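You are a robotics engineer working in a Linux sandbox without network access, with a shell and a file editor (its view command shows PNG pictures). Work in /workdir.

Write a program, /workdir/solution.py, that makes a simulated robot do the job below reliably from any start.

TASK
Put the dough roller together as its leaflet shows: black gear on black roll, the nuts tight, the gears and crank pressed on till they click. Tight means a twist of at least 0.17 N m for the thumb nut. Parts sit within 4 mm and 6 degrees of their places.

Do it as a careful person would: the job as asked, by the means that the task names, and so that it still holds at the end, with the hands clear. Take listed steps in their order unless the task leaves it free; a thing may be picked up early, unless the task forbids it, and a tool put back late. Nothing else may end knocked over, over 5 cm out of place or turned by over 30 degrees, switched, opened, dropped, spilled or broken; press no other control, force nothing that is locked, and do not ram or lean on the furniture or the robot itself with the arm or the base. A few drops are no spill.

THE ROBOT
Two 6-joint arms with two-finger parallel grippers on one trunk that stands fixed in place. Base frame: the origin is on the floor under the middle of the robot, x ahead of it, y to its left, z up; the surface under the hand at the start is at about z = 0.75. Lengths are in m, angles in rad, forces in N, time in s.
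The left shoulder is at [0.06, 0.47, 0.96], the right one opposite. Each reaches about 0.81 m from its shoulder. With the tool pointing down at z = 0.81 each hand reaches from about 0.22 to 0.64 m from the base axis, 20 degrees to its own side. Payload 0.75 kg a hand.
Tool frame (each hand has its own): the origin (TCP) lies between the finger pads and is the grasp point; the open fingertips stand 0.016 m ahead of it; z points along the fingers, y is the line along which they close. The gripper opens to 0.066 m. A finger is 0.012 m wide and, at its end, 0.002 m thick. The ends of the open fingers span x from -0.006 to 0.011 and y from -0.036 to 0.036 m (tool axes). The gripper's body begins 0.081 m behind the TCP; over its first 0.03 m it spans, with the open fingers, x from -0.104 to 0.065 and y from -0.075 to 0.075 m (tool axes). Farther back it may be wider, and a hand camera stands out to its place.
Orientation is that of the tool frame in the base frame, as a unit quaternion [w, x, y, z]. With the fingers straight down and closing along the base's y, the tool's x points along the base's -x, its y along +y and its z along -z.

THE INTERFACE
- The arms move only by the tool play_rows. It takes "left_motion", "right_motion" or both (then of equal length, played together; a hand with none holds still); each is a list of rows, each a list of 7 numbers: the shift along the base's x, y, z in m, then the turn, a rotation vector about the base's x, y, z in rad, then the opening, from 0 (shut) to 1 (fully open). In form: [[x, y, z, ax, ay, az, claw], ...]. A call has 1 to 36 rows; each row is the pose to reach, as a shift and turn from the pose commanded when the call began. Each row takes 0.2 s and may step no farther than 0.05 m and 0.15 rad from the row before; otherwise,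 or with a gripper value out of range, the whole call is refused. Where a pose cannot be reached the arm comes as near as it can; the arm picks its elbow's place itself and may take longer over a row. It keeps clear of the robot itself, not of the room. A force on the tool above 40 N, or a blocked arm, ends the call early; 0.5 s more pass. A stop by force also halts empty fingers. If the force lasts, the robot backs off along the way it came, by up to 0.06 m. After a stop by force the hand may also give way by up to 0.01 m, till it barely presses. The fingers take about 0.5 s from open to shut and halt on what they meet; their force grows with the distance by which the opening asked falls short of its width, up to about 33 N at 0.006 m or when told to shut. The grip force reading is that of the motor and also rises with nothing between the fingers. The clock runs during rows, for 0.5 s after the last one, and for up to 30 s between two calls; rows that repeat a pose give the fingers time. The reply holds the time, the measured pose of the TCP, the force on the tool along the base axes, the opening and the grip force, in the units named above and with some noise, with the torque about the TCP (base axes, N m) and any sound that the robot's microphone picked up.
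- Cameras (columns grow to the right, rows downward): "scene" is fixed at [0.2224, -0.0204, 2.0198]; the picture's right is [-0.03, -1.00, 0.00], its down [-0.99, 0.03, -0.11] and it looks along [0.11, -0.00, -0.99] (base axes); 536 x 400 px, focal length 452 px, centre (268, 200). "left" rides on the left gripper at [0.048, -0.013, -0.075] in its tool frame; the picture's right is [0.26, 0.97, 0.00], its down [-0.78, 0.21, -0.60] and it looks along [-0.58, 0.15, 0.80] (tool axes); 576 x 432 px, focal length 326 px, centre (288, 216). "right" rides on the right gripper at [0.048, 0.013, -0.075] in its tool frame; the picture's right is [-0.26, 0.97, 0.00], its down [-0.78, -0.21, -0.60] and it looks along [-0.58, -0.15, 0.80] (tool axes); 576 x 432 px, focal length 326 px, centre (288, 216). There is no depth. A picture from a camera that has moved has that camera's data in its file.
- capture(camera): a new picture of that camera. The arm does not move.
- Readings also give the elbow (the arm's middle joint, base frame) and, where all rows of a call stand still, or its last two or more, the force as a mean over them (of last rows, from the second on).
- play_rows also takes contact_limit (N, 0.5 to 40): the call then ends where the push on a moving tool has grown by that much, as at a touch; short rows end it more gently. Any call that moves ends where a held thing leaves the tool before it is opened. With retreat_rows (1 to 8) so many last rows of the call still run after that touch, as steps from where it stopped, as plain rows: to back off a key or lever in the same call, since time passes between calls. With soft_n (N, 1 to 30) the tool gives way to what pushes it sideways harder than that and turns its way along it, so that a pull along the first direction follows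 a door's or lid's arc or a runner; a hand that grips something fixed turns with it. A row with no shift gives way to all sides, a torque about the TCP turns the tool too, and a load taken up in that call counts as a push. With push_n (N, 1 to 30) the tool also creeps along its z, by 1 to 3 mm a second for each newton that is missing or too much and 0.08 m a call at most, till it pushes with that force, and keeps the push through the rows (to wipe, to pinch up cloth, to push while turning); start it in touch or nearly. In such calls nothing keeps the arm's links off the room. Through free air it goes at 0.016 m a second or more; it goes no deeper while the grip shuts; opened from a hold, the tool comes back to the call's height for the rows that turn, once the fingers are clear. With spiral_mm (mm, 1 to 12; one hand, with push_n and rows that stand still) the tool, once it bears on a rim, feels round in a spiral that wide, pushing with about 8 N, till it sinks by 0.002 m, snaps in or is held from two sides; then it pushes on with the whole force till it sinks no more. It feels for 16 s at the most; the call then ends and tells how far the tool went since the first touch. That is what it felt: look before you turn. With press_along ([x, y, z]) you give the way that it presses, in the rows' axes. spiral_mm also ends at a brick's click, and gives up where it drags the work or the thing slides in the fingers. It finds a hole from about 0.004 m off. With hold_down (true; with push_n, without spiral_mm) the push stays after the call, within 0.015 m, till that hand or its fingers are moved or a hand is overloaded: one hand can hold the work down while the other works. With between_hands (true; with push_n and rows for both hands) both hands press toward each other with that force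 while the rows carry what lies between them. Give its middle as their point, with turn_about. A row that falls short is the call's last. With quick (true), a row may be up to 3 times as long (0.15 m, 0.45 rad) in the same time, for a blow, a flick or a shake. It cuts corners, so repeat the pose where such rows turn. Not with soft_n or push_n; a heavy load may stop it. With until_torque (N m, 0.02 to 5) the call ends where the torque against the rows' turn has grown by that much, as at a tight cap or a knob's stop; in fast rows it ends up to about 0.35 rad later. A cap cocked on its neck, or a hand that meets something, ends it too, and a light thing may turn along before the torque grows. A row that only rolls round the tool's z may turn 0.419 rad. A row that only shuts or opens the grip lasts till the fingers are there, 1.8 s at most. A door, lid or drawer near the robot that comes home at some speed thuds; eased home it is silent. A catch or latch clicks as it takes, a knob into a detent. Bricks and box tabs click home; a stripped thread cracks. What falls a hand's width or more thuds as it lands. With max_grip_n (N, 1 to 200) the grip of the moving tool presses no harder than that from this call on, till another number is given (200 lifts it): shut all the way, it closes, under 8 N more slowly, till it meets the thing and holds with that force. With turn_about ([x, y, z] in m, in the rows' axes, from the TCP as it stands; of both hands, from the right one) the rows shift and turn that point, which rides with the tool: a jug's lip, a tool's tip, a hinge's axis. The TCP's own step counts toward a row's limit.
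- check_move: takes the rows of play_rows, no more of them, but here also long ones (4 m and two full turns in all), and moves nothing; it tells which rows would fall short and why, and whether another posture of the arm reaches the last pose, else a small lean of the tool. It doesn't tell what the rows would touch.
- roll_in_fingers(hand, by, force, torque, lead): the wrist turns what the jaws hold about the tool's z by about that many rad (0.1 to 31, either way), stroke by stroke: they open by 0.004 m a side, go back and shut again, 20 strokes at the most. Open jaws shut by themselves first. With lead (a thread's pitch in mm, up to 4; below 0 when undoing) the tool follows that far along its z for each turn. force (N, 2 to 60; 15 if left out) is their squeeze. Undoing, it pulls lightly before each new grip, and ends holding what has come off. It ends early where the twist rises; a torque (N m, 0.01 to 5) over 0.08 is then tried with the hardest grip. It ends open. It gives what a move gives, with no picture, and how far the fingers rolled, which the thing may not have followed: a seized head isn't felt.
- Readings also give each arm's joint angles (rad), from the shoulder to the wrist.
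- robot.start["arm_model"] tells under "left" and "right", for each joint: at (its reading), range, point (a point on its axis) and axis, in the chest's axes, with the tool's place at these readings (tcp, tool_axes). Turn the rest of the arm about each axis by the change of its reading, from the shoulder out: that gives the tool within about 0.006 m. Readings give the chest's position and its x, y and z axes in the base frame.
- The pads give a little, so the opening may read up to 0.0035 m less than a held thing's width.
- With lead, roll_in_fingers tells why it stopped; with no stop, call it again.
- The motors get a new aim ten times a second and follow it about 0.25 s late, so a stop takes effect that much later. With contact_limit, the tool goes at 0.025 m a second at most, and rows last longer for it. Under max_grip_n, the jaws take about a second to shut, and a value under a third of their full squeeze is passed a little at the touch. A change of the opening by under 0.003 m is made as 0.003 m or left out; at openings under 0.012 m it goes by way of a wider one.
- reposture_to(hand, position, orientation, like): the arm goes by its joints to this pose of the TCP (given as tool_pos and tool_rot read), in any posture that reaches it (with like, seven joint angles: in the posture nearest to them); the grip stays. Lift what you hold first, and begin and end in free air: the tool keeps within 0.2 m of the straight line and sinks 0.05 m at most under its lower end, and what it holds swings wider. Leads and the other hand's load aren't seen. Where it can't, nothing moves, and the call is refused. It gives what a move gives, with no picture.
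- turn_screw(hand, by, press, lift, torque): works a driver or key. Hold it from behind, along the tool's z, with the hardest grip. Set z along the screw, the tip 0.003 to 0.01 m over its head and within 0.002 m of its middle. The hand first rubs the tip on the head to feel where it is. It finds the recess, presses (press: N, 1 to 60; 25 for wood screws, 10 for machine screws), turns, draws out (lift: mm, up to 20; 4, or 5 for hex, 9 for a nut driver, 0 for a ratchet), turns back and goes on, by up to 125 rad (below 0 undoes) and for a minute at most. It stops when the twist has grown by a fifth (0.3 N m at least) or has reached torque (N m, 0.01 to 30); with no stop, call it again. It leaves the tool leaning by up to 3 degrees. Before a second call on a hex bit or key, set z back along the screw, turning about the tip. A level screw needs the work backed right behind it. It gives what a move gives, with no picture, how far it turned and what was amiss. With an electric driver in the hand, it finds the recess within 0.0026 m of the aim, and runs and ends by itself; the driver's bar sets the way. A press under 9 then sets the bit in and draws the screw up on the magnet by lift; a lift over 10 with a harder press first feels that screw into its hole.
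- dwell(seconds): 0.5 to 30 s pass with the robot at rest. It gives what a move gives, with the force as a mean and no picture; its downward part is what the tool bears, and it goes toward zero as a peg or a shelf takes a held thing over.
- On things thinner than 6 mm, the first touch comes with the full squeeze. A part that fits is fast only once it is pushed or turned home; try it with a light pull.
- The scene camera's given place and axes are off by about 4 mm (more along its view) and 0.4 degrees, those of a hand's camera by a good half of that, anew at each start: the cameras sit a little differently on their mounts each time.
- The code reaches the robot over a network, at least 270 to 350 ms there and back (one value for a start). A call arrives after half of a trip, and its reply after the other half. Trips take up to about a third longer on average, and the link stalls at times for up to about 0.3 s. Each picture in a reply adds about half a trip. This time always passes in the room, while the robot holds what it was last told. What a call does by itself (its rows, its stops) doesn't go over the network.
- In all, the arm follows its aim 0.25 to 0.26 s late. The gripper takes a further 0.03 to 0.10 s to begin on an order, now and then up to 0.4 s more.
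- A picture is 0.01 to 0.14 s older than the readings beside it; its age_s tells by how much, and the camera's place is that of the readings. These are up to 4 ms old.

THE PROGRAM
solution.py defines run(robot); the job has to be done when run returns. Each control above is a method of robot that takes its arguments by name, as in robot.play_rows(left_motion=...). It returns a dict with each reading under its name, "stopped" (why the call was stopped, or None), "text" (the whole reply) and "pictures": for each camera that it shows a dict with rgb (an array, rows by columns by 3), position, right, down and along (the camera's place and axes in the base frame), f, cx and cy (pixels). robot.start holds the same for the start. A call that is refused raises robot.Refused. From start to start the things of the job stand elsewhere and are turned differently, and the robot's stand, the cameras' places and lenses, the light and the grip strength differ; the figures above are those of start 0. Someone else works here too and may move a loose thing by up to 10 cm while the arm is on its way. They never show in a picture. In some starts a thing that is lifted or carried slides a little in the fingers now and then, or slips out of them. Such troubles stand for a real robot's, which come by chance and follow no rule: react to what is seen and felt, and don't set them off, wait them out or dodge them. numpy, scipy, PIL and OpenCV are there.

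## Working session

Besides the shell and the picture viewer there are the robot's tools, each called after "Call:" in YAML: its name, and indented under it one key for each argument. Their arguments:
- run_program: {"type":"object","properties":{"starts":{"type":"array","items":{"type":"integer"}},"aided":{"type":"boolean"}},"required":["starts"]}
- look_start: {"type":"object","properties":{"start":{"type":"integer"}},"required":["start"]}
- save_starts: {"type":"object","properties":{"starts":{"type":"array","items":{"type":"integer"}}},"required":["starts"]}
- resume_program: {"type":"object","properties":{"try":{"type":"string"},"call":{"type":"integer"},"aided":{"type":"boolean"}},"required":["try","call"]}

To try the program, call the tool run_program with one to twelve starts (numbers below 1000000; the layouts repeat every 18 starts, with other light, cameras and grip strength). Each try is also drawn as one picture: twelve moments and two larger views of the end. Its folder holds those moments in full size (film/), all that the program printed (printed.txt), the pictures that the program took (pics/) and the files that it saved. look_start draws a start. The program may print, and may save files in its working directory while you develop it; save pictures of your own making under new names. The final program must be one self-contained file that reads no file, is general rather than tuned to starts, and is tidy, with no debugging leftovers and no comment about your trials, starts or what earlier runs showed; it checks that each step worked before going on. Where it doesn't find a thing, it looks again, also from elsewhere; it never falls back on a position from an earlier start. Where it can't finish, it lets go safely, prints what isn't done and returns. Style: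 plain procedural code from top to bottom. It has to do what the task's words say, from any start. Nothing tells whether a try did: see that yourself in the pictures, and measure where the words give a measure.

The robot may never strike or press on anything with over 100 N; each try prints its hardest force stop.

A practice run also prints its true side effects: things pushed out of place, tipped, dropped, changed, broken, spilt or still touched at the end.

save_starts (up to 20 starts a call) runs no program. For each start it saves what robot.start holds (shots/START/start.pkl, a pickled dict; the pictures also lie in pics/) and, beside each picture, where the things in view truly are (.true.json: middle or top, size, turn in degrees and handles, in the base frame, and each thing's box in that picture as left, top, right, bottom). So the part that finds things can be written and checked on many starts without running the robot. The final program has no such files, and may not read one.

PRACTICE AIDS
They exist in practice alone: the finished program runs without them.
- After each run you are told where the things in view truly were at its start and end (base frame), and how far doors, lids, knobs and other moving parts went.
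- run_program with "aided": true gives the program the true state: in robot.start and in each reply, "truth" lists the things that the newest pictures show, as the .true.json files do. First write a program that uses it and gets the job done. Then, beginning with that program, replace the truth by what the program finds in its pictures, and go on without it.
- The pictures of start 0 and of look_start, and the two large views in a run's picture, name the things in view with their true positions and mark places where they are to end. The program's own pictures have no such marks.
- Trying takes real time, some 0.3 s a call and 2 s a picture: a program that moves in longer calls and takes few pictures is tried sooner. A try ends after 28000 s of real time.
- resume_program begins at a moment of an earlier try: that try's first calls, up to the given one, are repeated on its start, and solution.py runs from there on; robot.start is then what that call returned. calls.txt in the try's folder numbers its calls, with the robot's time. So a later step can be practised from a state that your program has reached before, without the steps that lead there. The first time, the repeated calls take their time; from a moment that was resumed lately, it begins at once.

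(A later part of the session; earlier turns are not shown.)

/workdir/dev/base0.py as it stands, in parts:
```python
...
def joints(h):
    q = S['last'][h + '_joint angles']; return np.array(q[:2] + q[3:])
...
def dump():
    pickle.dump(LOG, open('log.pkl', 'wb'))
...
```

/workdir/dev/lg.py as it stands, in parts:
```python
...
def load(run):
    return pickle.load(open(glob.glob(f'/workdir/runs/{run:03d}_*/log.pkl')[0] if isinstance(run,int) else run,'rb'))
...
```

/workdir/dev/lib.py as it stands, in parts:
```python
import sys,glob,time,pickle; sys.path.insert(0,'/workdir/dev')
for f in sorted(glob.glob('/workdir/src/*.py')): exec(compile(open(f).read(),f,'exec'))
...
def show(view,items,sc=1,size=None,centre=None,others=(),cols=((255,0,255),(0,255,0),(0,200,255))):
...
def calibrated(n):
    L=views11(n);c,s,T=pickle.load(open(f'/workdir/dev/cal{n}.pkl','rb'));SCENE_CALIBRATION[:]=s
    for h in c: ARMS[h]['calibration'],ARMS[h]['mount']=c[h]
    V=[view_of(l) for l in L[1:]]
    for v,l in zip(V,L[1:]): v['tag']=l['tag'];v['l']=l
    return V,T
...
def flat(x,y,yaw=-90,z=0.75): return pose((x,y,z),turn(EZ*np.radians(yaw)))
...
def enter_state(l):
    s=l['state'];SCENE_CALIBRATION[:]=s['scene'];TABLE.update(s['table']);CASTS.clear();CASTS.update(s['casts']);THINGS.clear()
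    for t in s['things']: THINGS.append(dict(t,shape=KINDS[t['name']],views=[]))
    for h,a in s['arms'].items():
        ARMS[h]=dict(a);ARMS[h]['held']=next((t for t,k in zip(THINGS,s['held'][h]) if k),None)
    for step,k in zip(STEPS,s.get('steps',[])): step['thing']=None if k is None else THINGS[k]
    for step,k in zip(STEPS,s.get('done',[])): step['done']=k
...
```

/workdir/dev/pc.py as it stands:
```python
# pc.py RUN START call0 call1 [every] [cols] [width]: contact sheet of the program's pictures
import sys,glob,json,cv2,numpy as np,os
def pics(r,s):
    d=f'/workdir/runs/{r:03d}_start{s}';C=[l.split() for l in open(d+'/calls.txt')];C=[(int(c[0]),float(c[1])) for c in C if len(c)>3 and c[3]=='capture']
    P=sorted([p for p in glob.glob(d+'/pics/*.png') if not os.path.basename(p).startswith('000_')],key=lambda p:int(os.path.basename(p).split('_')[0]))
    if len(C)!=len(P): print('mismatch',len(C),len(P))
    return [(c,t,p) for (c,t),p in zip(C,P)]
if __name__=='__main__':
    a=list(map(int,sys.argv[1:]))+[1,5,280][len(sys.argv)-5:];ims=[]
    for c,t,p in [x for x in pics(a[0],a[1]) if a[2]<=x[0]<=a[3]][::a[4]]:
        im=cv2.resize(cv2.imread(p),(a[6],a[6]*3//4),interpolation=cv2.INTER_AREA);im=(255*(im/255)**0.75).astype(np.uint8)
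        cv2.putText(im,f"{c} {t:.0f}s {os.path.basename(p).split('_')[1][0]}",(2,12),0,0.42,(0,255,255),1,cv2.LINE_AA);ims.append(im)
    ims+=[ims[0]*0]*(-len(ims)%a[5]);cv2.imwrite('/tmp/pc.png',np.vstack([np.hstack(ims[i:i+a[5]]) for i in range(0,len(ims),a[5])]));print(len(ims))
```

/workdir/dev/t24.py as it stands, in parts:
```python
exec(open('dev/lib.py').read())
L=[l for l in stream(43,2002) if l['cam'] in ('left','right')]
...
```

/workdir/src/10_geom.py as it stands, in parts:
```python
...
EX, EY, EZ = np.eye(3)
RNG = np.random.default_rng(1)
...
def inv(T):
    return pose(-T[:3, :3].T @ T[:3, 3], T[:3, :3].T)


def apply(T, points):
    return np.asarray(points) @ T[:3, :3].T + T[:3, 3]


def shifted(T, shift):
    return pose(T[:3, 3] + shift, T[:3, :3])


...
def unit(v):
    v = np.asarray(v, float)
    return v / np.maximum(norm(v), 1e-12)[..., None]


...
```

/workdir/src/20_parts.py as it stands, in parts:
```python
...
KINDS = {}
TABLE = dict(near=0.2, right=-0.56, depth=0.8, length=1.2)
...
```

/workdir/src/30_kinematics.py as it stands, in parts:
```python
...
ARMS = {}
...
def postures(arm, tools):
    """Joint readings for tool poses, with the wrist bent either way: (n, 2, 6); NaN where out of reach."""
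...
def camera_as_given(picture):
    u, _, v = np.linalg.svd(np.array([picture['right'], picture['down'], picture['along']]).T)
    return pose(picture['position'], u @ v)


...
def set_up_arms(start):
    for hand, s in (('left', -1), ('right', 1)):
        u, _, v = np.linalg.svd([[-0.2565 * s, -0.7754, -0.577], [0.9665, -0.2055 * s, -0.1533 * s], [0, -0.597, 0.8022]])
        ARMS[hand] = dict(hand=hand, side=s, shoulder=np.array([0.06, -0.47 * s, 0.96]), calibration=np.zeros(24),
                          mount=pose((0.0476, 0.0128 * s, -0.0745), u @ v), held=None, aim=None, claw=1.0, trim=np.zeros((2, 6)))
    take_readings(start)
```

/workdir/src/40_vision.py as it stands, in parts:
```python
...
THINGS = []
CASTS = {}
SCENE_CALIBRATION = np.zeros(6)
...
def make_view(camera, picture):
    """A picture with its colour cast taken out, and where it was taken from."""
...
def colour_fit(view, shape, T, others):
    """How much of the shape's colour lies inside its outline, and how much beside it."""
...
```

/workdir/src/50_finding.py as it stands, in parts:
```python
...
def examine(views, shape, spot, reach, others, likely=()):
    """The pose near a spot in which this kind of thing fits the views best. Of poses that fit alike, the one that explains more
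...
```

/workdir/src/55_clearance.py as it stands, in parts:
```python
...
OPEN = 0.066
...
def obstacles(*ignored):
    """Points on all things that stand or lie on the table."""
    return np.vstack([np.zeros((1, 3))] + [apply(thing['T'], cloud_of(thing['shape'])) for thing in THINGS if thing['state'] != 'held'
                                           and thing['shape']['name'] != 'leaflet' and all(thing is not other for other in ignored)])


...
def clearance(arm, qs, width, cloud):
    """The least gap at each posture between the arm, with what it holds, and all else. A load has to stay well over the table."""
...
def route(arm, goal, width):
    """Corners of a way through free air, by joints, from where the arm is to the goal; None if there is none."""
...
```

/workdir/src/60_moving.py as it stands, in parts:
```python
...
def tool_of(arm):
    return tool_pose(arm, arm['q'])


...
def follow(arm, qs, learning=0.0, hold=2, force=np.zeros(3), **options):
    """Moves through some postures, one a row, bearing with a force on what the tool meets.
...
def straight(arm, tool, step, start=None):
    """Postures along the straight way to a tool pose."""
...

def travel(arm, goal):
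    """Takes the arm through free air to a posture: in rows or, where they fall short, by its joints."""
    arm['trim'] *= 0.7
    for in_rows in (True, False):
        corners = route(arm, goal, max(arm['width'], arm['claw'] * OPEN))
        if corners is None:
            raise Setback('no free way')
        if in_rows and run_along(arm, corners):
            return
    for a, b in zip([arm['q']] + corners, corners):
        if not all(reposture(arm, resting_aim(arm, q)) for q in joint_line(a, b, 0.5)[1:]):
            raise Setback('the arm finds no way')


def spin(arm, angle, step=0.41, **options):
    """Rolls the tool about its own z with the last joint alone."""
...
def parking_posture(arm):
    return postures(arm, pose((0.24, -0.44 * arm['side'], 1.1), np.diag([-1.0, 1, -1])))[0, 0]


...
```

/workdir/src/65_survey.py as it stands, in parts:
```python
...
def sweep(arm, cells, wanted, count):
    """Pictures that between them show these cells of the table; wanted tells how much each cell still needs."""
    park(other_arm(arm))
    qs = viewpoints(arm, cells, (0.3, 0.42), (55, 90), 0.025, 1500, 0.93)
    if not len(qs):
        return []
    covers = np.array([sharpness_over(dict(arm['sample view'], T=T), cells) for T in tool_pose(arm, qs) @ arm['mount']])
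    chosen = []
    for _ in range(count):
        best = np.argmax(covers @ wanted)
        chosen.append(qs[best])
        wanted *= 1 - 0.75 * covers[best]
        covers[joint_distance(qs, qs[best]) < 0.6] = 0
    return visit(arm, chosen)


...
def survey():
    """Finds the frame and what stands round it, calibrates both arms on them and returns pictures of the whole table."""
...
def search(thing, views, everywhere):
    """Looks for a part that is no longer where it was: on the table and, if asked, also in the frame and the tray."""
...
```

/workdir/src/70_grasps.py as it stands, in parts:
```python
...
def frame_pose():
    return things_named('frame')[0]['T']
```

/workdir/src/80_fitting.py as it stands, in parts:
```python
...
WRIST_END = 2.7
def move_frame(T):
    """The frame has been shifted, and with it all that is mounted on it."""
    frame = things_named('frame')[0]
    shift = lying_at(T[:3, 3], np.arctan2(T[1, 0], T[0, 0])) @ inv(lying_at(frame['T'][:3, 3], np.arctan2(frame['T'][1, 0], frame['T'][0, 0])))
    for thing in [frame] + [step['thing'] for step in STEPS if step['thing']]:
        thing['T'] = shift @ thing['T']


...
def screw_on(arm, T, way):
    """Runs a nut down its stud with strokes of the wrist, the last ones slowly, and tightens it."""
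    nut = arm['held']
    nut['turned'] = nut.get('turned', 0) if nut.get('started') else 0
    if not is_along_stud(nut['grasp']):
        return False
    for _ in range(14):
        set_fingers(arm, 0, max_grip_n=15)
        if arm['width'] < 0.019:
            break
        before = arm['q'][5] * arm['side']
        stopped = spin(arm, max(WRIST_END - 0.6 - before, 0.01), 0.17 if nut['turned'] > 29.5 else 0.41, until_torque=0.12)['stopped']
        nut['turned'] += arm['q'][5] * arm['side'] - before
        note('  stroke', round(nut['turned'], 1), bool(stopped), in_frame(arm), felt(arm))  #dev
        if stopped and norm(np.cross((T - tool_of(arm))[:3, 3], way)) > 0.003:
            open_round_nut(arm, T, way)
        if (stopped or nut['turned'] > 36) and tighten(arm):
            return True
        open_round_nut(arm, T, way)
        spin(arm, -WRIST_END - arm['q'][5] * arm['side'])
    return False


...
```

View /tmp/a.png

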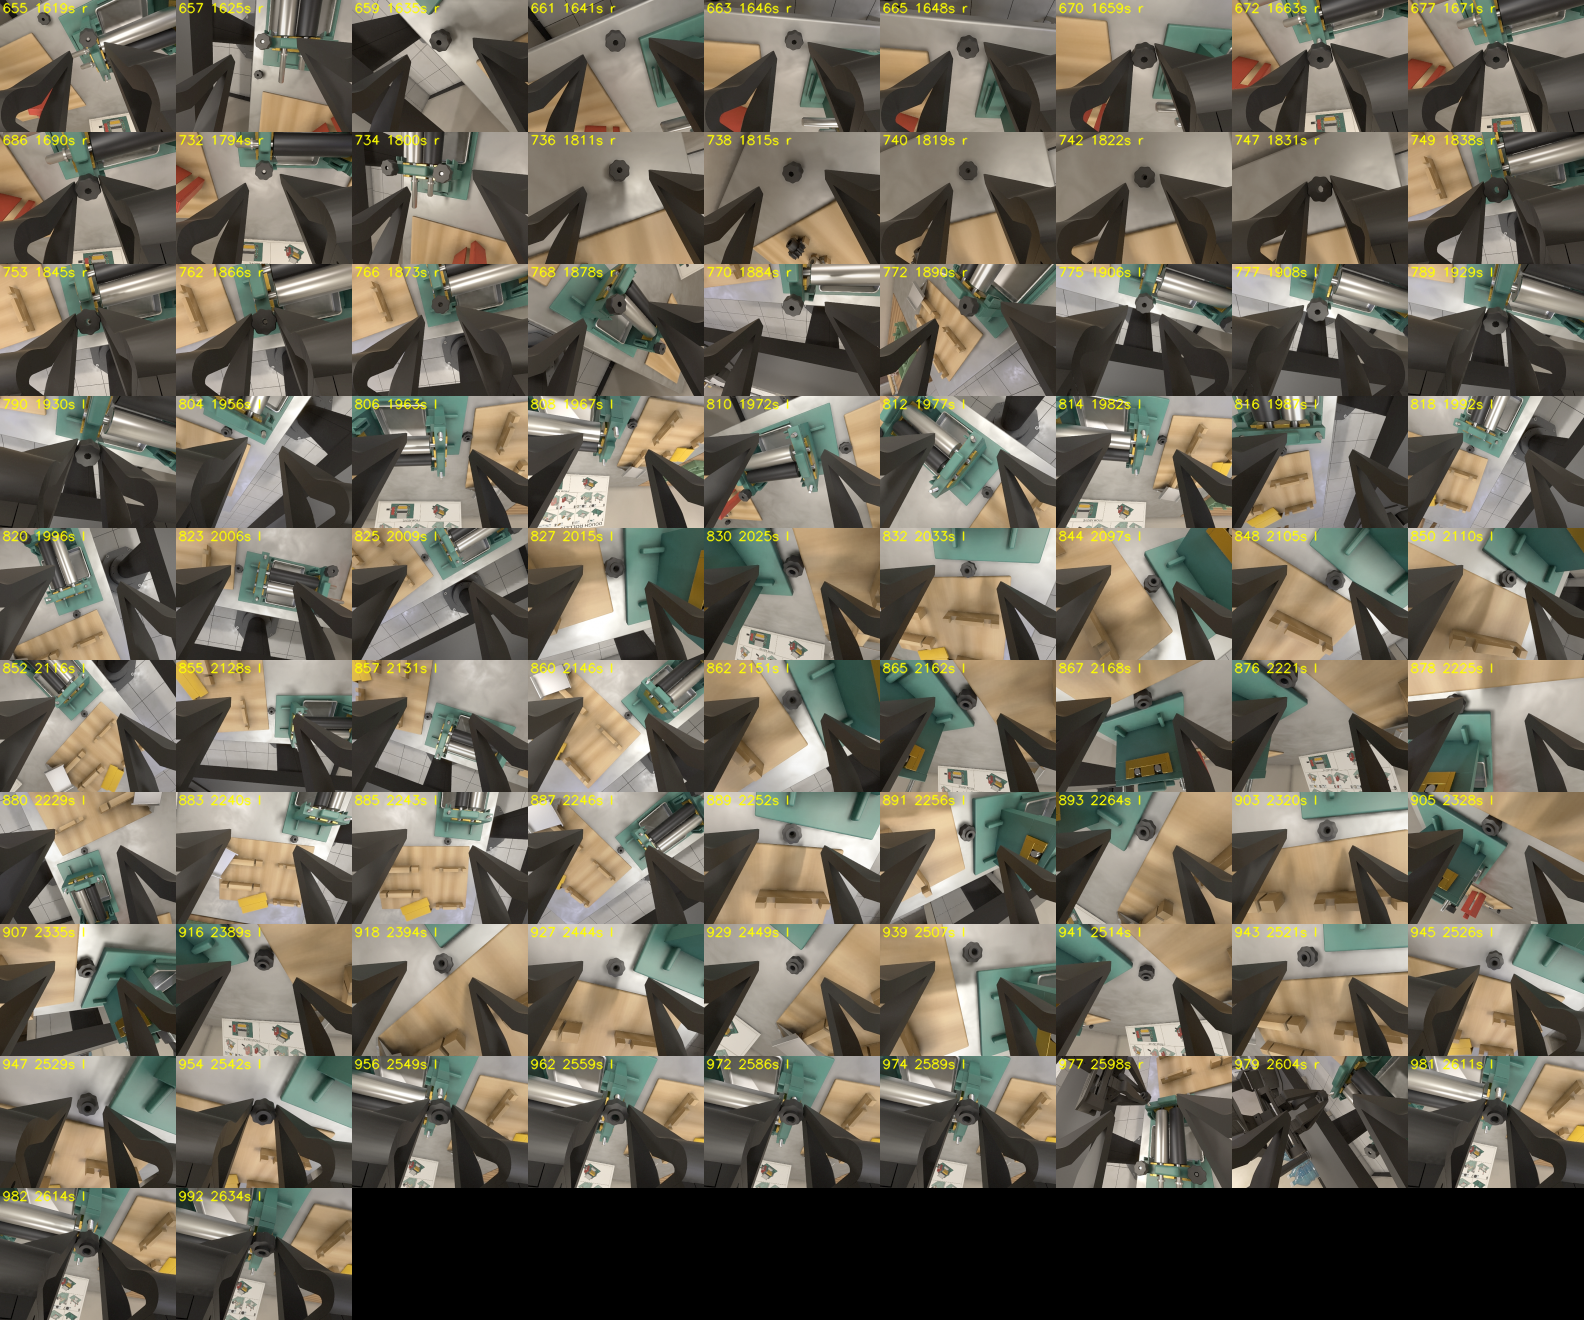

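View /workdir/runs/046_start180007/film.png

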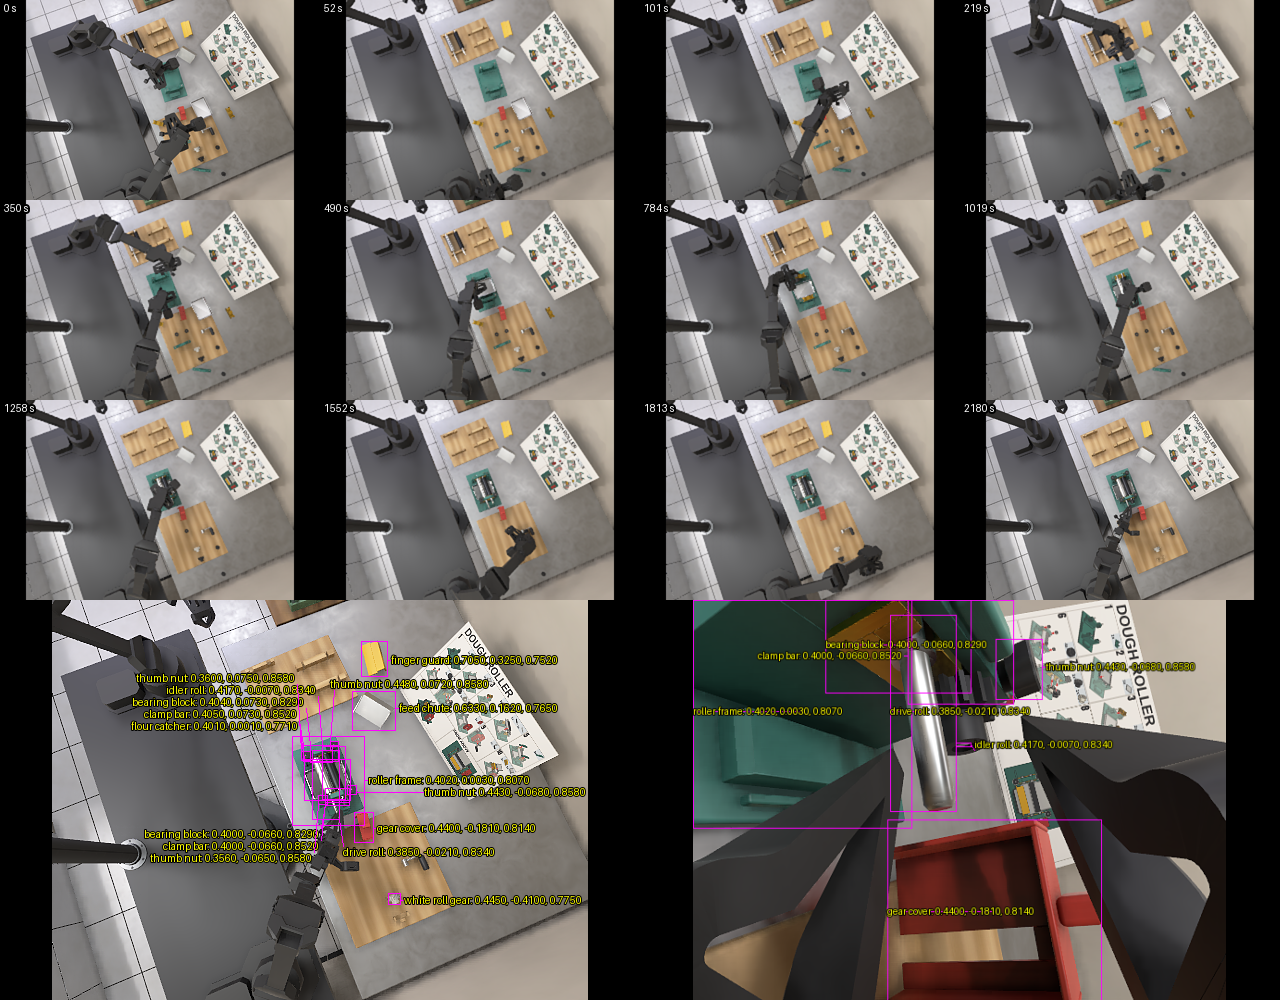

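```bash
cd /workdir; sed -n 788,805p runs/046_start2062/calls.txt | awk '{printf "%s:%.1f:%s ", $1,$2-t,substr($4,1,1); t=$2}'; echo; python3 - <<'E'
import re,glob
out=[]
for f in sorted(glob.glob('runs/04[023]_*/trace.txt')+glob.glob('runs/039_*/trace.txt')):
    cur=[];hand=''
    for l in open(f):
        if 'PLAN nut' in l: hand='L' if 'left' in l else 'R';cur=[]
        m=re.search(r'stroke (\S+) (True|False)',l)
        if m: cur.append(float(m.group(1)))
        if 'STEP nut done' in l and cur: out.append((hand,cur[0],cur[-1]))
for h in 'LR': print(h,' '.join(f'{a}/{b}' for k,a,b in sorted(out) if k==h))
import sys;sys.path.insert(0,'dev');from pc import pics
print([c for c,t,p in pics(46,720003) if 'scene' in p])
E
```

```text
788:1928.3:p 789:0.4:c 790:0.9:c 791:2.6:p 792:1.0:p 793:1.6:p 794:2.1:p 795:1.7:p 796:1.7:p 797:1.7:p 798:2.0:p 799:3.5:p 800:3.0:p 801:1.3:p 802:1.5:p 803:2.7:p 804:0.4:c 805:6.6:p 
L 0.0/35.7 0.0/37.1 0.1/35.4 0.1/35.6 0.1/36.5 0.1/36.7 0.2/35.3 0.2/35.3 0.2/35.4 0.2/36.1 0.2/36.6 0.2/37.1 0.3/35.5 0.3/35.8 0.3/36.1 0.3/36.1 0.3/36.2 0.5/35.8
R 0.3/37.8 0.5/37.8 0.7/35.4 0.7/38.5 1.0/37.8 1.1/37.7 1.1/37.8 1.1/38.0 1.1/38.1 1.1/38.1 1.2/36.6 1.2/38.0 1.2/38.3 1.3/37.9 1.4/38.1 1.4/38.8 1.5/37.8 4.2/35.8 4.3/37.8 4.3/39.8 4.4/37.8 4.4/38.6 4.4/38.8 4.4/39.8 4.5/37.8 4.5/38.0 4.6/38.0 4.6/38.1 4.6/38.2
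[5, 565]
```

```bash
cd /workdir; python3 dev/pc.py 46 720003 470 640 1 8 200; sed -n 535,570p runs/046_start720003/calls.txt | awk '{printf "%s:%.1f:%s ", $1,$2-t,substr($4,1,1); t=$2}'; cat src/77_pushing.py; grep -n "def check_places" -A40 src/85_frame.py; grep -n "'block'" src/20_parts.py src/70_grasps.py | cut -c1-330; cat dev/sim.py | head -40
```

```text
64
535:1510.7:p 536:2.7:p 537:5.2:p 538:0.3:c 539:4.5:p 540:0.3:c 541:8.5:p 542:0.4:c 543:2.1:p 544:0.3:c 545:2.0:p 546:1.7:p 547:1.7:p 548:1.6:p 549:3.0:p 550:1.4:p 551:3.3:p 552:0.4:c 553:2.1:p 554:2.0:r 555:1.8:p 556:1.3:r 557:6.4:p 558:0.4:c 559:2.8:p 560:2.3:p 561:1.4:p 562:1.4:p 563:2.9:p 564:4.9:p 565:0.3:c 566:6.4:p 567:0.4:c 568:4.3:p 569:0.3:c 570:6.7:p 

# ---------------------------------------------------------------- pushing a part to where it can be gripped

SHUT = dict(opening=0, width=0)
YAWS = np.radians(np.arange(-180, 180, 10))


def shut_hand_at(arm, tip):
    """A random pose of the shut hand with its tip at a spot, leaning outward as a far reach needs it."""
    out = tip - arm['shoulder']
    R = turns(2, np.arctan2(out[1], out[0]) + RNG.normal(0, 0.3)) @ turns(1, np.pi - RNG.uniform(0, 1.05)) @ turns(2, np.pi * RNG.integers(2))
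    return pose(tip - R @ (0.003, 0, TIP), R)


def first_touch(tool, points, way):
    """How far along a way from this pose the shut hand is when it first touches some points, and the point that it touches."""
    local, distances = apply(inv(tool), points), np.arange(-0.04, 0.02, 0.001)
    shifts = distances[:, None, None] * (way @ tool[:3, :3])
    close = np.flatnonzero(hand_gap(local - shifts[4::8], 0).min(0) < 0.005)
    gaps = hand_gap(local[close] - shifts, 0)
    k = np.argmax(gaps.min(1, initial=1) < 0.0005)
    return (distances[k], points[close[gaps[k].argmin()]]) if k else (np.nan, None)


def would_skid(thing, touch, way):
    """Whether fingertips that bear on this spot of a part would slide off it rather than draw it along."""
    shape = thing['shape']
    normal = thing['T'][:3, :3] @ shape['normal'][norm(shape['skin'] - apply(inv(thing['T']), touch)).argmin()]
    return normal @ unit(EZ - 0.4 * unit(way)) < 0.89


def stroke(arm, thing, points, feet, way, from_above):
    """A random stroke of the shut hand that slides a part this way: a push from behind, which turns it too, or a draw with the
    fingertips bearing on it from above. Returns the hand's poses, the part's track and how doubtful it is; None if it is of no use."""
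    tip, toward = points[RNG.integers(len(points))], -EZ if from_above else unit(way)
    tool = shut_hand_at(arm, tip)
    if tip[2] < floor_under(tip[None])[0] + (0.002 if from_above else 0.005) or not np.isfinite(postures(arm, tool)).any():
        return None
    near = nearby(points, tip[None], 0.04)
    distance, touch = first_touch(tool, near, toward)
    if touch is None or from_above and (norm(touch - tip - toward * distance) > 0.006 or would_skid(thing, touch, way)):
        return None
    foot = touch + unit(way) * 0.6 * (touch[2] - floor_under(touch[None])[0])
    tipping = max(0.004 - cv2.pointPolygonTest(feet, tuple(foot[:2] / MM), True) * MM, 0)
    spread, track = 0.85 * feet.reshape(-1, 2).std(0) * MM, [thing['T']]
    for share in np.arange(6) / 6:
        lever_arm = (touch + share * way - apply(track[-1], thing['shape']['middle'])) * (1, 1, 0) * (not from_above)
        swing = np.cross(lever_arm, way / 6) / (spread @ spread + lever_arm @ lever_arm + 1e-5)
        track.append(nudged(track[-1], np.r_[way / 6, swing], touch + share * way))
    turned, tool = difference(track[-1], track[0])[5], shifted(tool, toward * distance)
    errors = np.array([np.cross(unit(way), EZ), unit(way)]) * 0.006 if from_above else np.array([np.cross(toward, EZ), 0.6 * EZ]) * 0.004
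    if abs(turned) < 1.1:
        return dict(arm=arm, touching=tool, first=shifted(tool, -0.008 * toward), last=shifted(tool, way), toward=toward,
                    force=(1.5 * unit(way) - 5 * EZ) * from_above, track=np.array(track), turned=turned,
                    doubt=150 * tipping + 0.5 * abs(turned) + 8 * norm(way) + from_above * (thing.get('skids', 0) / 2 + 0.3 - 4 * norm(way)),
                    misses=lambda: np.array([first_touch(shifted(tool, error), near, toward)[0] for error in np.vstack([errors, -errors])]))


def hindrance(placed, start, tree):
    """For sets of a part's points, the gap to other things and whether the part would have had to climb a step or leave the table."""
    gaps = np.minimum(tree.query(placed, distance_upper_bound=0.05)[0], placed[..., 1] - TABLE['right']).min(-1)
    climbing = floor_under(placed + 0.002 * unit(placed - start + 1e-9)) > np.maximum(start[:, 2] - 0.001, floor_under(start) + 0.001)
    return gaps, (climbing | ~on_table(placed, 0.01)).any(-1)


def reach_to(placed):
    return np.min([norm((placed.mean(-2) - arm['shoulder'])[..., :2]) for arm in ARMS.values()], 0)


def is_open(track, points, tree):
    placed = np.array([apply(T, points) for T in track])
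    gaps, stuck = hindrance(placed[1:], placed[0], tree)
    return gaps.min() > min(tree.query(placed[0])[0].min() - 0.0005, 0.006) and not stuck.any() and reach_to(placed[-1]) < max(reach_to(placed[0]), 0.715)


def way_left(points, tree):
    """For a part shifted by whole centimetres, how far it still has to slide, round what is in its way, to lie well within reach and in the open."""
    placed = points + np.dstack([*np.mgrid[-30:31, -30:31], np.zeros((61, 61))])[:, :, None] * 0.01
    gaps, stuck = hindrance(placed, points, tree)
    tolls = 0.06 * (stuck | (gaps < 0.004)) + 0.02 * (reach_to(placed) > 0.71)
    left = np.where((reach_to(placed) < 0.54) & (gaps > 0.025) & ~stuck, 0, 9.0)
    for _ in range(70):
        left = np.minimum(left, ndimage.grey_erosion(left, structure=-0.01 * np.hypot(*np.mgrid[-1:2, -1:2])) + tolls)
    return left


def turn_left(thing, grasps):
    """For a part turned on the spot by each of YAWS, how far it still has to turn to lie well for some hand."""
    places = [nudged(thing['T'], np.r_[0, 0, 0, yaw * EZ], middle_of(thing)) for yaw in YAWS]
    costs = (site(places, -0.045 * EZ, grasps)['least'] + [grasp['cost'] for grasp in grasps]).min((1, 2))
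    costs = np.minimum(ndimage.maximum_filter1d(costs, 3, mode='wrap'), costs + 3)
    good = YAWS[costs < min(costs.min() + 2, 99)]
    return np.abs((YAWS[:, None] - good + np.pi) % (2 * np.pi) - np.pi).min(1, initial=np.pi)


def is_sound(option, cloud):
    """Whether the arm can make a stroke, and the fingers meet the part squarely even if they are a little off."""
    option['q'], end = (stance(option['arm'], option[end], SHUT, -0.035 * EZ, cloud, 0.003)[1] for end in ('first', 'last'))
    if option['q'] is None or end is None or np.abs(option['q'] - end).max() > 1.2:
        return False
    misses = option['misses']()
    return bool(np.all(np.abs(misses[::2]) < 0.0045) and np.all(misses < 0.008))


def strokes_for(thing, cloud):
    """Many strokes that slide a part along an open way, those with the most gain and the least doubt first."""
    shape, tree, options = thing['shape'], cKDTree(cloud), []
    points = apply(thing['T'], cloud_of(shape))
    heights = heights_of(points)
    feet = cv2.convexHull((points[heights < heights.min() + 0.003, :2] / MM).astype(np.float32))
    left, to_turn = way_left(evenly(points, 100), tree), turn_left(thing, grasps_of(shape))
    arms = [arm for arm in ARMS.values() if norm((points - arm['shoulder'])[:, :2]).min() < 0.75]
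    for arm, from_above in [(arm, k % 2 == 0) for arm in arms for k in range(4400)]:
        way = turns(2, RNG.uniform(0, 2 * np.pi))[0] * RNG.uniform(0.02, 0.11 if from_above else 0.085)
        option = stroke(arm, thing, points, feet, way, from_above)
        if option and is_open(option['track'], evenly(cloud_of(shape), 150), tree):
            shift = apply(option['track'][-1], shape['middle']) - middle_of(thing)
            gain = np.clip(left[30, 30] - ndimage.map_coordinates(left, 30 + 100 * shift[:2, None], order=1)[0], -0.04, norm(shift))
            gain += 0.1 * (np.interp(0, YAWS, to_turn) - np.interp(option['turned'], YAWS, to_turn))
            options.append(dict(option, gain=gain, doubt=option['doubt'] - 25 * gain))
    return sorted(options, key=lambda option: option['doubt'])[:500]


def best_stroke(thing):
    """The stroke after which a part is easy to pick up or, if it takes more than one, that with the most gain."""
    cloud, grasps = obstacles(thing), grasps_of(thing['shape'])
    options = strokes_for(thing, cloud)
    onward = next((option for option in options if is_sound(option, cloud)), None)
    if not onward:
        raise Setback(f"no way to take hold of the {thing['shape']['name']}")
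    ends = site([option['track'][-1] for option in options], -0.045 * EZ, grasps, np.array([option['doubt'] for option in options]))
    goal = staging(thing['shape'], grasps, cloud)
    while True:
        cost, holds = cheapest_way(ends, None, goal, grasps, cloud)
        note('  strokes', len(options), round(float(cost), 1), round(onward['gain'] * 1000), round(onward['doubt'], 1))  #dev
        if not holds or cost > 8 and onward['gain'] > 0.025:
            return onward
        if is_sound(options[holds[0]['place']], cloud):
            return options[holds[0]['place']]
        ends['least'][holds[0]['place']] = np.inf


def push_free(thing):
    """Slides or turns a part that can't be gripped as it lies."""
    best = best_stroke(thing)
    arm, first, last = best['arm'], best['first'], best['last']
    clear = shifted(last, -0.006 * best['toward'])
    note('PUSH', thing['shape']['name'], arm['hand'], 'drag' * bool(best['force'].any()), difference(best['track'][-1], thing['T']) * [1000, 1000, 1000, 57, 57, 57], first[:3, 2], apply(inv(thing['T']), apply(first, (0.003, 0, TIP))) * 1000)  #dev
    park(other_arm(arm))
    arm['claw'] = 0.0
    travel(arm, straight(arm, shifted(first, 0.035 * EZ), 0.02, best['q'])[-1])
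    glide(arm, shifted(first, 0.004 * EZ), 0.008, 0.002)
    for tool, bearing in ((first, 0), (best['touching'], EZ), (last, 1)):
        follow(arm, straight(arm, tool, 0.0035), force=bearing * best['force'])
        note('  pushing', difference(tool_of(arm), tool)[:3] * 1000, felt(arm))  #dev
    thing.update(T=best['track'][-1], views=[], skids=thing.get('skids', 0) + int(tool_of(arm)[2, 3] < last[2, 3] - 0.007))
    for tool, step in ((clear, 0.004), (shifted(clear, 0.03 * EZ), 0.008)):
        follow(arm, straight(arm, tool, step))
141:def check_places():
142-    """After a knock: looks from above whether the frame and the boards are still where they were."""
143-    for arm in ARMS.values():
144-        park(arm)
145-    scene = look('scene')
146-    for thing in things_named('frame', 'rack board', 'gear board'):
147-        shape = thing['shape']
148-        steady = judge([scene], shape, fit([scene], shape, thing['T'], belief(LYING_FLAT), (3, 2), doubt=3), ())
149-        moved = find_landmark(scene, shape['name'], middle_of(thing), 0.1, 26)
150-        THINGS.pop()
151-        note('  place', shape['name'], round(steady['quality'], 2), round(moved['quality'], 2), difference(moved['T'], thing['T']) * [1000, 1000, 1000, 57, 57, 57])  #dev
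152-        if moved['quality'] > steady['quality'] - 0.02 and mismatch(shape, moved['T'], thing['T']) > 0.01:
153-            forget(thing)
154-            thing.update(dict(lost=True) if shape['name'] == 'frame' else dict(T=moved['T']))
155-
156-
157-def bring_frame_near():
158-    """Clears one part out of the frame's way or, once that is done or can't be done, drags the frame.
159-    Parts that lie against it may come along, so they are looked at afterwards."""
160-    place = working_place()
161-    corridor = corridor_to(place)
162-    for thing in lying_on(corridor[:, :2], 0.012):
163-        if apply(inv(frame_pose()), middle_of(thing))[1] < 0.06 and thing.get('in the way', 0) < 3:
164-            thing['in the way'] = thing.get('in the way', 0) + 1
165-            return put_aside(thing, room_for_dragging(corridor))
166-    holds, riders = frame_holds(place), lying_on(corridor[:, :2], 0.008)
167-    forget(things_named('frame')[0])
168-    drag(holds, place)
169-    refit_frame()
170-    for thing in riders:
171-        inspect(thing)
src/20_parts.py:42:    define('block', [box(-11.5, 11.5, -29.6, 29.6, 0, 13)] + lugs + mirrored([box(8.6, 11.5, 29.6, 35, 0, 26)], 0, 1),
src/70_grasps.py:25:    'block': [pinch((0, 0, 18), EX, 23, (9, 5)), pinch((0, 22, 9), EX, 23, (6,), 1.2), pinch((0, 0, 13), EZ, 26, (7,), 0.5), pinch((0, 25, 13), EZ, 26, (7,), 1.2)]
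src/70_grasps.py:80:STEPS = ([seat('tray', (0, 0, 11.5), 77)] + [seat('block', (x, 0, 66), 26) for x in (-70.1, 70.1)]
# offline dry run of the top level with mocked motion: sim.py starts...
exec(open('dev/y3.py').read().split('\nif __name__')[0])
NZ=np.random.default_rng();NOW=dict(calls=0);OUT=[]
def keep(**k): pass
def state(): return None
def inspect(t): pass
def pin(h): return [p['point'] is h['grasp']['point'] for p in PINCHES[h['nm']]].index(True)
def lean(h): return f"{np.degrees(np.arccos(min(1,-h['tool'][2,2]))):.0f}"
def pick(t,h):
    h['nm']=t['shape']['name'];OUT.append(f"{h['nm'][:5]}.{h['arm']['hand'][0]}{pin(h)}:{lean(h)}");h['arm']['held']=t;t['grasp']=h['grasp'];t.pop('way',None)
def set_down(arm,h):
    t=arm['held'];arm['held']=None;t['T']=h['T'];OUT[-1]+=f">{lean(h)}v"
def mount(arm,h,step):
    t=arm['held'];arm['held']=None;t['T']=h['T'];OUT[-1]+=f">{lean(h)}";step['thing']=t
    if step['name']=='nut' and not is_along_stud(h['grasp']): t['started']=True;t['T']=shifted(t['T'],0.0057*EZ);t['way']=-0.029*EZ;OUT[-1]+='s'
    else: step['done']=True;t['state']='fixed';t['started']=False
def push_free(t):
    t0=time.time();b=best_stroke(t);d=difference(b['track'][-1],t['T'])
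    OUT.append(f"{'DRAG' if b['force'].any() else 'PUSH'}({t['shape']['name']} {(d[:2]*1000).round()} {d[5]*57:.0f}deg dbt{b['doubt']:.1f} {time.time()-t0:.0f}s)");T=b['track'][-1]
    if not b['force'].any(): T=nudged(T,np.r_[NZ.normal(0,0.005,2),0,0,0,d[5]*NZ.uniform(-0.3,0.3)],apply(T,t['shape']['middle']))
    P=apply(T,cloud_of(t['shape']))
    t['T']=flatten(t['shape'],T if heights_of(P).min()>-0.003 else b['track'][-1])
def flatten(sh,T):
    c=apply(T,sh['corners'])
    if np.ptp(floor_under(c))==0:
        r=sh['rests'][np.argmax(sh['rests']@T[2,:3])];T=nudged(T,np.r_[0,0,0,np.cross(T[:3,:3]@r,EZ)],apply(T,sh['middle']));c=apply(T,sh['corners']);T=shifted(T,-EZ*(c[:,2]-floor_under(c)).min())
    return settled(sh,T)
def drag(holds,place): move_frame(place);OUT.append('FRAME')
def refit_frame(): pass
def recover(): pass
def trouble(): return sys.exc_info()[1]
def note(*a):
    if a[0]=='  strokes' and not OUT[-1].startswith('['): OUT.append(f'[{a[1]} c{a[2]} g{a[3]}]')
    if a[0]=='SETBACK': OUT.append(f'!!{a[1]}')
    if a[0]=='PLAN' and a[2]>7: OUT.append(f'${a[2]}')
def take_stock(*a): pass
def look_round(*a): return []
def dry(s,names=None):
    enter_state(ready(s,'surveyed'));OUT.clear();OUT.append('');t0=time.time()
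    for st in STEPS: st['thing']=None;st['done']=False
```

View /tmp/pc.png

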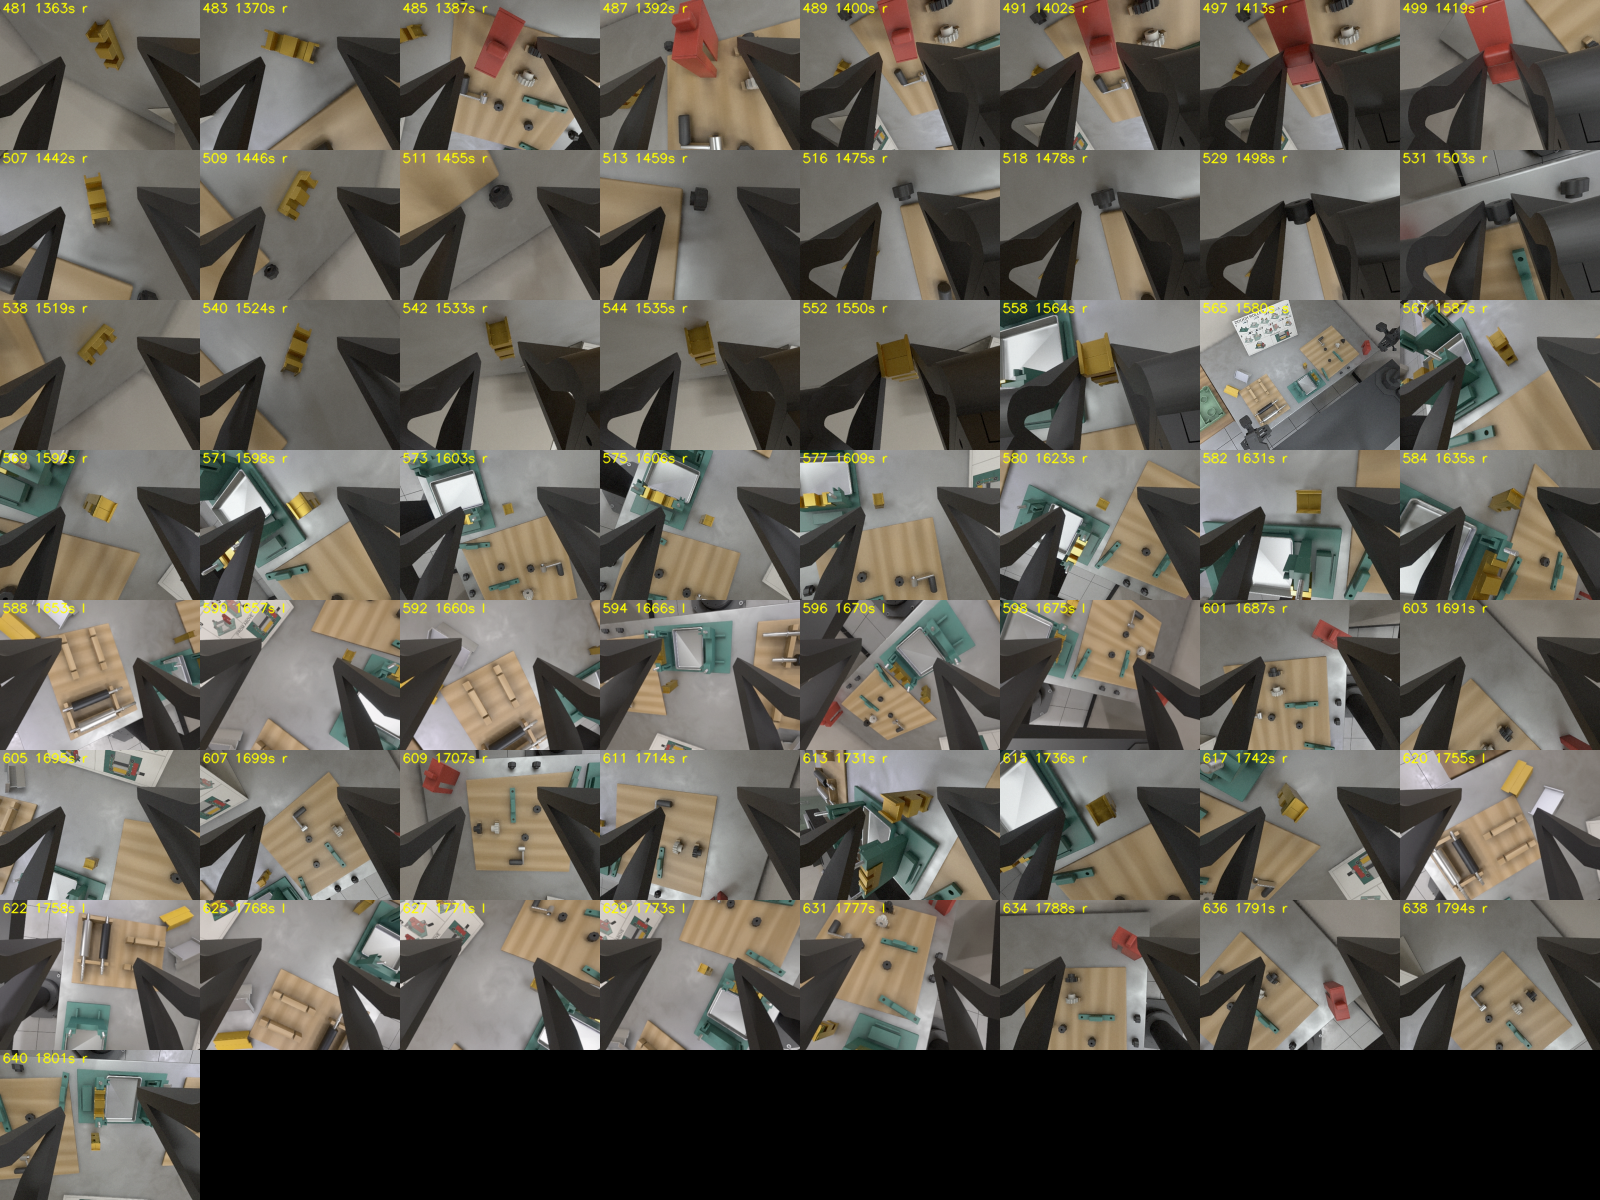

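```bash
cd /workdir; python3 - <<'E'
import sys
sys.path.insert(0,'/workdir/dev');from ed import *
sub('60','''def travel(arm, goal):
    """Takes the arm through free air to a posture: in rows or, where they fall short, by its joints."""
    arm['trim'] *= 0.7
    for in_rows in (True, False):
        corners = route(arm, goal, max(arm['width'], arm['claw'] * OPEN))
        if corners is None:
''','''def edge_out(arm, width):
    """Takes the hand straight out of a narrow place to where it has room to open so wide. The fingers stay as they are."""
    cloud, claw, exits = obstacles(), arm['claw'], []
    least = np.clip(clearance(arm, arm['q'], arm['width'], cloud)[0] - 0.001, 0.001 if arm['held'] else -1, 0.004)
    for direction in unit(RNG.normal(size=(80, 3)) + 0.7 * EZ):
        try:
            qs = straight(arm, shifted(tool_of(arm), RNG.uniform(0.03, 0.14) * direction), 0.006)
        except Setback:
            continue
        gap = clearance(arm, qs, arm['width'], cloud).min()
        if gap > least and np.abs(qs[:, 4]).min() > 0.2:
            exits.append((clearance(arm, qs[-1], width, cloud)[0] + min(gap, 0.01), qs))
    if exits:
        arm['claw'] = min(claw, arm['width'] / OPEN)
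        follow(arm, max(exits, key=lambda way: way[0])[1], hold=1)
        arm['claw'] = claw


def travel(arm, goal):
    """Takes the arm through free air to a posture: in rows or, where they fall short, by its joints."""
    arm['trim'] *= 0.7
    width = max(arm['width'], arm['claw'] * OPEN)
    for in_rows in (True, False):
        corners = route(arm, goal, width)
        if corners is None and clearance(arm, arm['q'], width, obstacles())[0] < 0.024:
            edge_out(arm, width)
            corners = route(arm, goal, width)
        if corners is None:
''')
sub('80','''    """Runs a nut down its stud with strokes of the wrist, the last ones slowly, and tightens it."""''','''    """Runs a nut down its stud with strokes of the wrist, the last ones slowly, and tightens it.
    The first stroke is a full one too, so that the thread has caught before the fingers open."""''')
sub('80','''            break
        before = arm['q'][5] * arm['side']
''','''            break
        if nut['turned'] == 0 and arm['q'][5] * arm['side'] > 1 - WRIST_END:
            spin(arm, 0.5 - WRIST_END - arm['q'][5] * arm['side'], 0.3)
        before = arm['q'][5] * arm['side']
''')
E
cat > dev/t25.py <<'E'
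exec(open('dev/lib.py').read())
import json
from pc import pics
RUN,S=int(sys.argv[1]),int(sys.argv[2])
def pic(p):
    j=json.load(open(p[:-3]+'json'));return dict(j,rgb=cv2.imread(p)[...,::-1])
set_up_arms(pickle.load(open(f'shots/{S}/start.pkl','rb')));NOM={h:dict(a,calibration=a['calibration']*0,mount=a['mount'].copy()) for h,a in ARMS.items()}
PP=pics(RUN,S);P={c:p for c,t,p in PP}
def vw(c,w=0.066):
    p=pic(P[c]);h=P[c].split('_')[-1][:-4]
    for a in ARMS.values(): a['q']=parking_posture(a)
    if h!='scene':
        qs=postures(NOM[h],camera_as_given(p)@inv(NOM[h]['mount']))[0];qs=qs[np.isfinite(qs).all(1)];ARMS[h]['q']=qs[np.abs(qs[:,3]).argmin()];ARMS[h]['width']=w
    return make_view(h,p)
Q=[c for c,t,p in PP]
def look(c): return vw(Q.pop(0))
def reposture(*a): pass
def park(a): pass
def visit(arm,qs): return [look(0) for q in qs]
import os
cache=f'/tmp/sv_{S}.pkl'
if os.path.exists(cache):
    s=pickle.load(open(cache,'rb'));enter_state(dict(state=s))
else:
    survey()
    pickle.dump(dict(arms={h:{k:v for k,v in a.items() if k not in('held','sample view')} for h,a in ARMS.items()},scene=SCENE_CALIBRATION.copy(),table=dict(TABLE),casts=dict(CASTS),things=[dict({k:v for k,v in t.items() if k!='shape'},name=t['shape']['name']) for t in THINGS],held={h:[False]*len(THINGS) for h in ARMS}),open(cache,'wb'))
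print(frame_pose()[:3,3],TABLE)
exec(open(sys.argv[3]).read())
E
cat > /tmp/c.py <<'E'
move_frame(flat(0.399,0.008,-91));sh=KINDS['block'];ims=[]
for cs in ((567,569,571),(580,582,584),(613,615,617)):
    V=[vw(c) for c in cs];f=examine(V,sh,np.array([0.521,-0.068,0.785]),0.008+0.3*sh['radius'],THINGS)
    print(f['quality'],apply(f['T'],sh['middle'])*1000,f['T'][2,:3],f['edges'],f['counts'],[colour_fit(v,sh,T,THINGS) for v,T in zip(f['views'],f['seen'])])
    ims+=[show(v,[(sh,T)],2,(150,150)) for v,T in zip(f['views'],f['seen'])]
ims+=[ims[0]*0]*(-len(ims)%5)
cv2.imwrite('/tmp/v.png',np.vstack([np.hstack(ims[k:k+5]) for k in range(0,len(ims),5)])[...,::-1])
E
sed -n 38,44p src/20_parts.py; grep -n "def colour_share" -B14 -A22 src/40_vision.py
```

```text
    define('tray', [prism(2, ring(3.8), 0, 1)] + walls + rims, 'steel', 3, tilts=(8, 16), yaw_step=6, twofold=True)

    lugs = [prism(0, [(-10.1, 13), (10.1, 13), (10.1, 24.7), (8.8, 26), (-8.8, 26), (-10.1, 24.7)], -11.5, 11.5)]
    lugs += mirrored([prism(0, [(21, 13), (29.6, 13), (29.6, 26), (22.3, 26), (21, 24.7)], -11.5, 11.5)], 1)
    define('block', [box(-11.5, 11.5, -29.6, 29.6, 0, 13)] + lugs + mirrored([box(8.6, 11.5, 29.6, 35, 0, 26)], 0, 1),
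           'yellow', 1.5, rests=(EZ, EX, -EZ), tilts=(13, 26), twofold=True)

83-    view['level'] = np.exp(np.percentile(logs.mean(1), 65))
84-    return view
85-
86-
87-def arm_balls(arm, q):
88-    """Balls that roughly fill the arm and its gripper."""
89-    T, P, _ = chain(arm, q)
90-    shares = np.linspace(0, 1, 7)[:, None]
91-    links = [P[..., None, a, :] * (1 - shares) + P[..., None, b, :] * shares for a, b in ((1, 2), (2, 4))]
92-    hand = np.array([(0, 0, -0.15, 1), (0, 0.045, -0.09, 1), (0, -0.045, -0.09, 1), (0.04, 0, -0.09, 1), (-0.065, 0, -0.125, 1),
93-                     (0, 0.03, -0.04, 1), (0, -0.03, -0.04, 1), (0, 0, -0.01, 1)])
94-    return np.concatenate(links + [hand @ np.swapaxes(T[..., :3, :], -1, -2)], -2), np.r_[[0.055] * 7, [0.045] * 12, [0.04] * 3]
95-
96-
97:def colour_share(view, samples, colour):
98-    """How far (0 to 1) samples of the picture show this colour."""
99-    def ramp(x, none, full):
100-        return np.clip((x - none) / (full - none), 0, 1)
101-
102-    def hue_near(middle, width):
103-        return ramp(np.abs((hue - middle + 180) % 360 - 180), 1.4 * width, 0.7 * width)
104-    rgb = np.maximum((samples.astype(np.float32).reshape(-1, 1, 3) / 15) ** 2 - 5, 1) / np.float32(view['level'])
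105-    hue, saturation, value = np.moveaxis(cv2.cvtColor(rgb, cv2.COLOR_RGB2HSV).reshape(samples.shape), -1, 0)
106-    if colour == 'teal':
107-        return hue_near(168, 25) * ramp(saturation, 0.1, 0.25)
108-    if colour == 'red':
109-        return hue_near(2, 14) * ramp(saturation, 0.35, 0.5)
110-    if colour == 'yellow':
111-        return hue_near(44, 14) * ramp(saturation, 0.55, 0.72)
112-    if colour == 'wood':
113-        return hue_near(33, 14) * ramp(saturation, 0.15, 0.3) * ramp(saturation, 0.75, 0.6)
114-    if colour == 'black':
115-        return ramp(value, 0.7, 0.4) * ramp(saturation, 0.45, 0.3)
116-    if colour == 'white':
117-        return ramp(value, 0.7, 1.05) * ramp(saturation, 0.3, 0.18)
118-    return ramp(saturation, 0.3, 0.15)
119-
```

Call:
save_starts:
  starts: [720003,180007,2062]

```text
shots/720003: start.pkl, pics/000_scene.true.json, pics/000_right.true.json, pics/000_left.true.json
shots/180007: start.pkl, pics/000_scene.true.json, pics/000_right.true.json, pics/000_left.true.json
shots/2062: start.pkl, pics/000_scene.true.json, pics/000_right.true.json, pics/000_left.true.json
```

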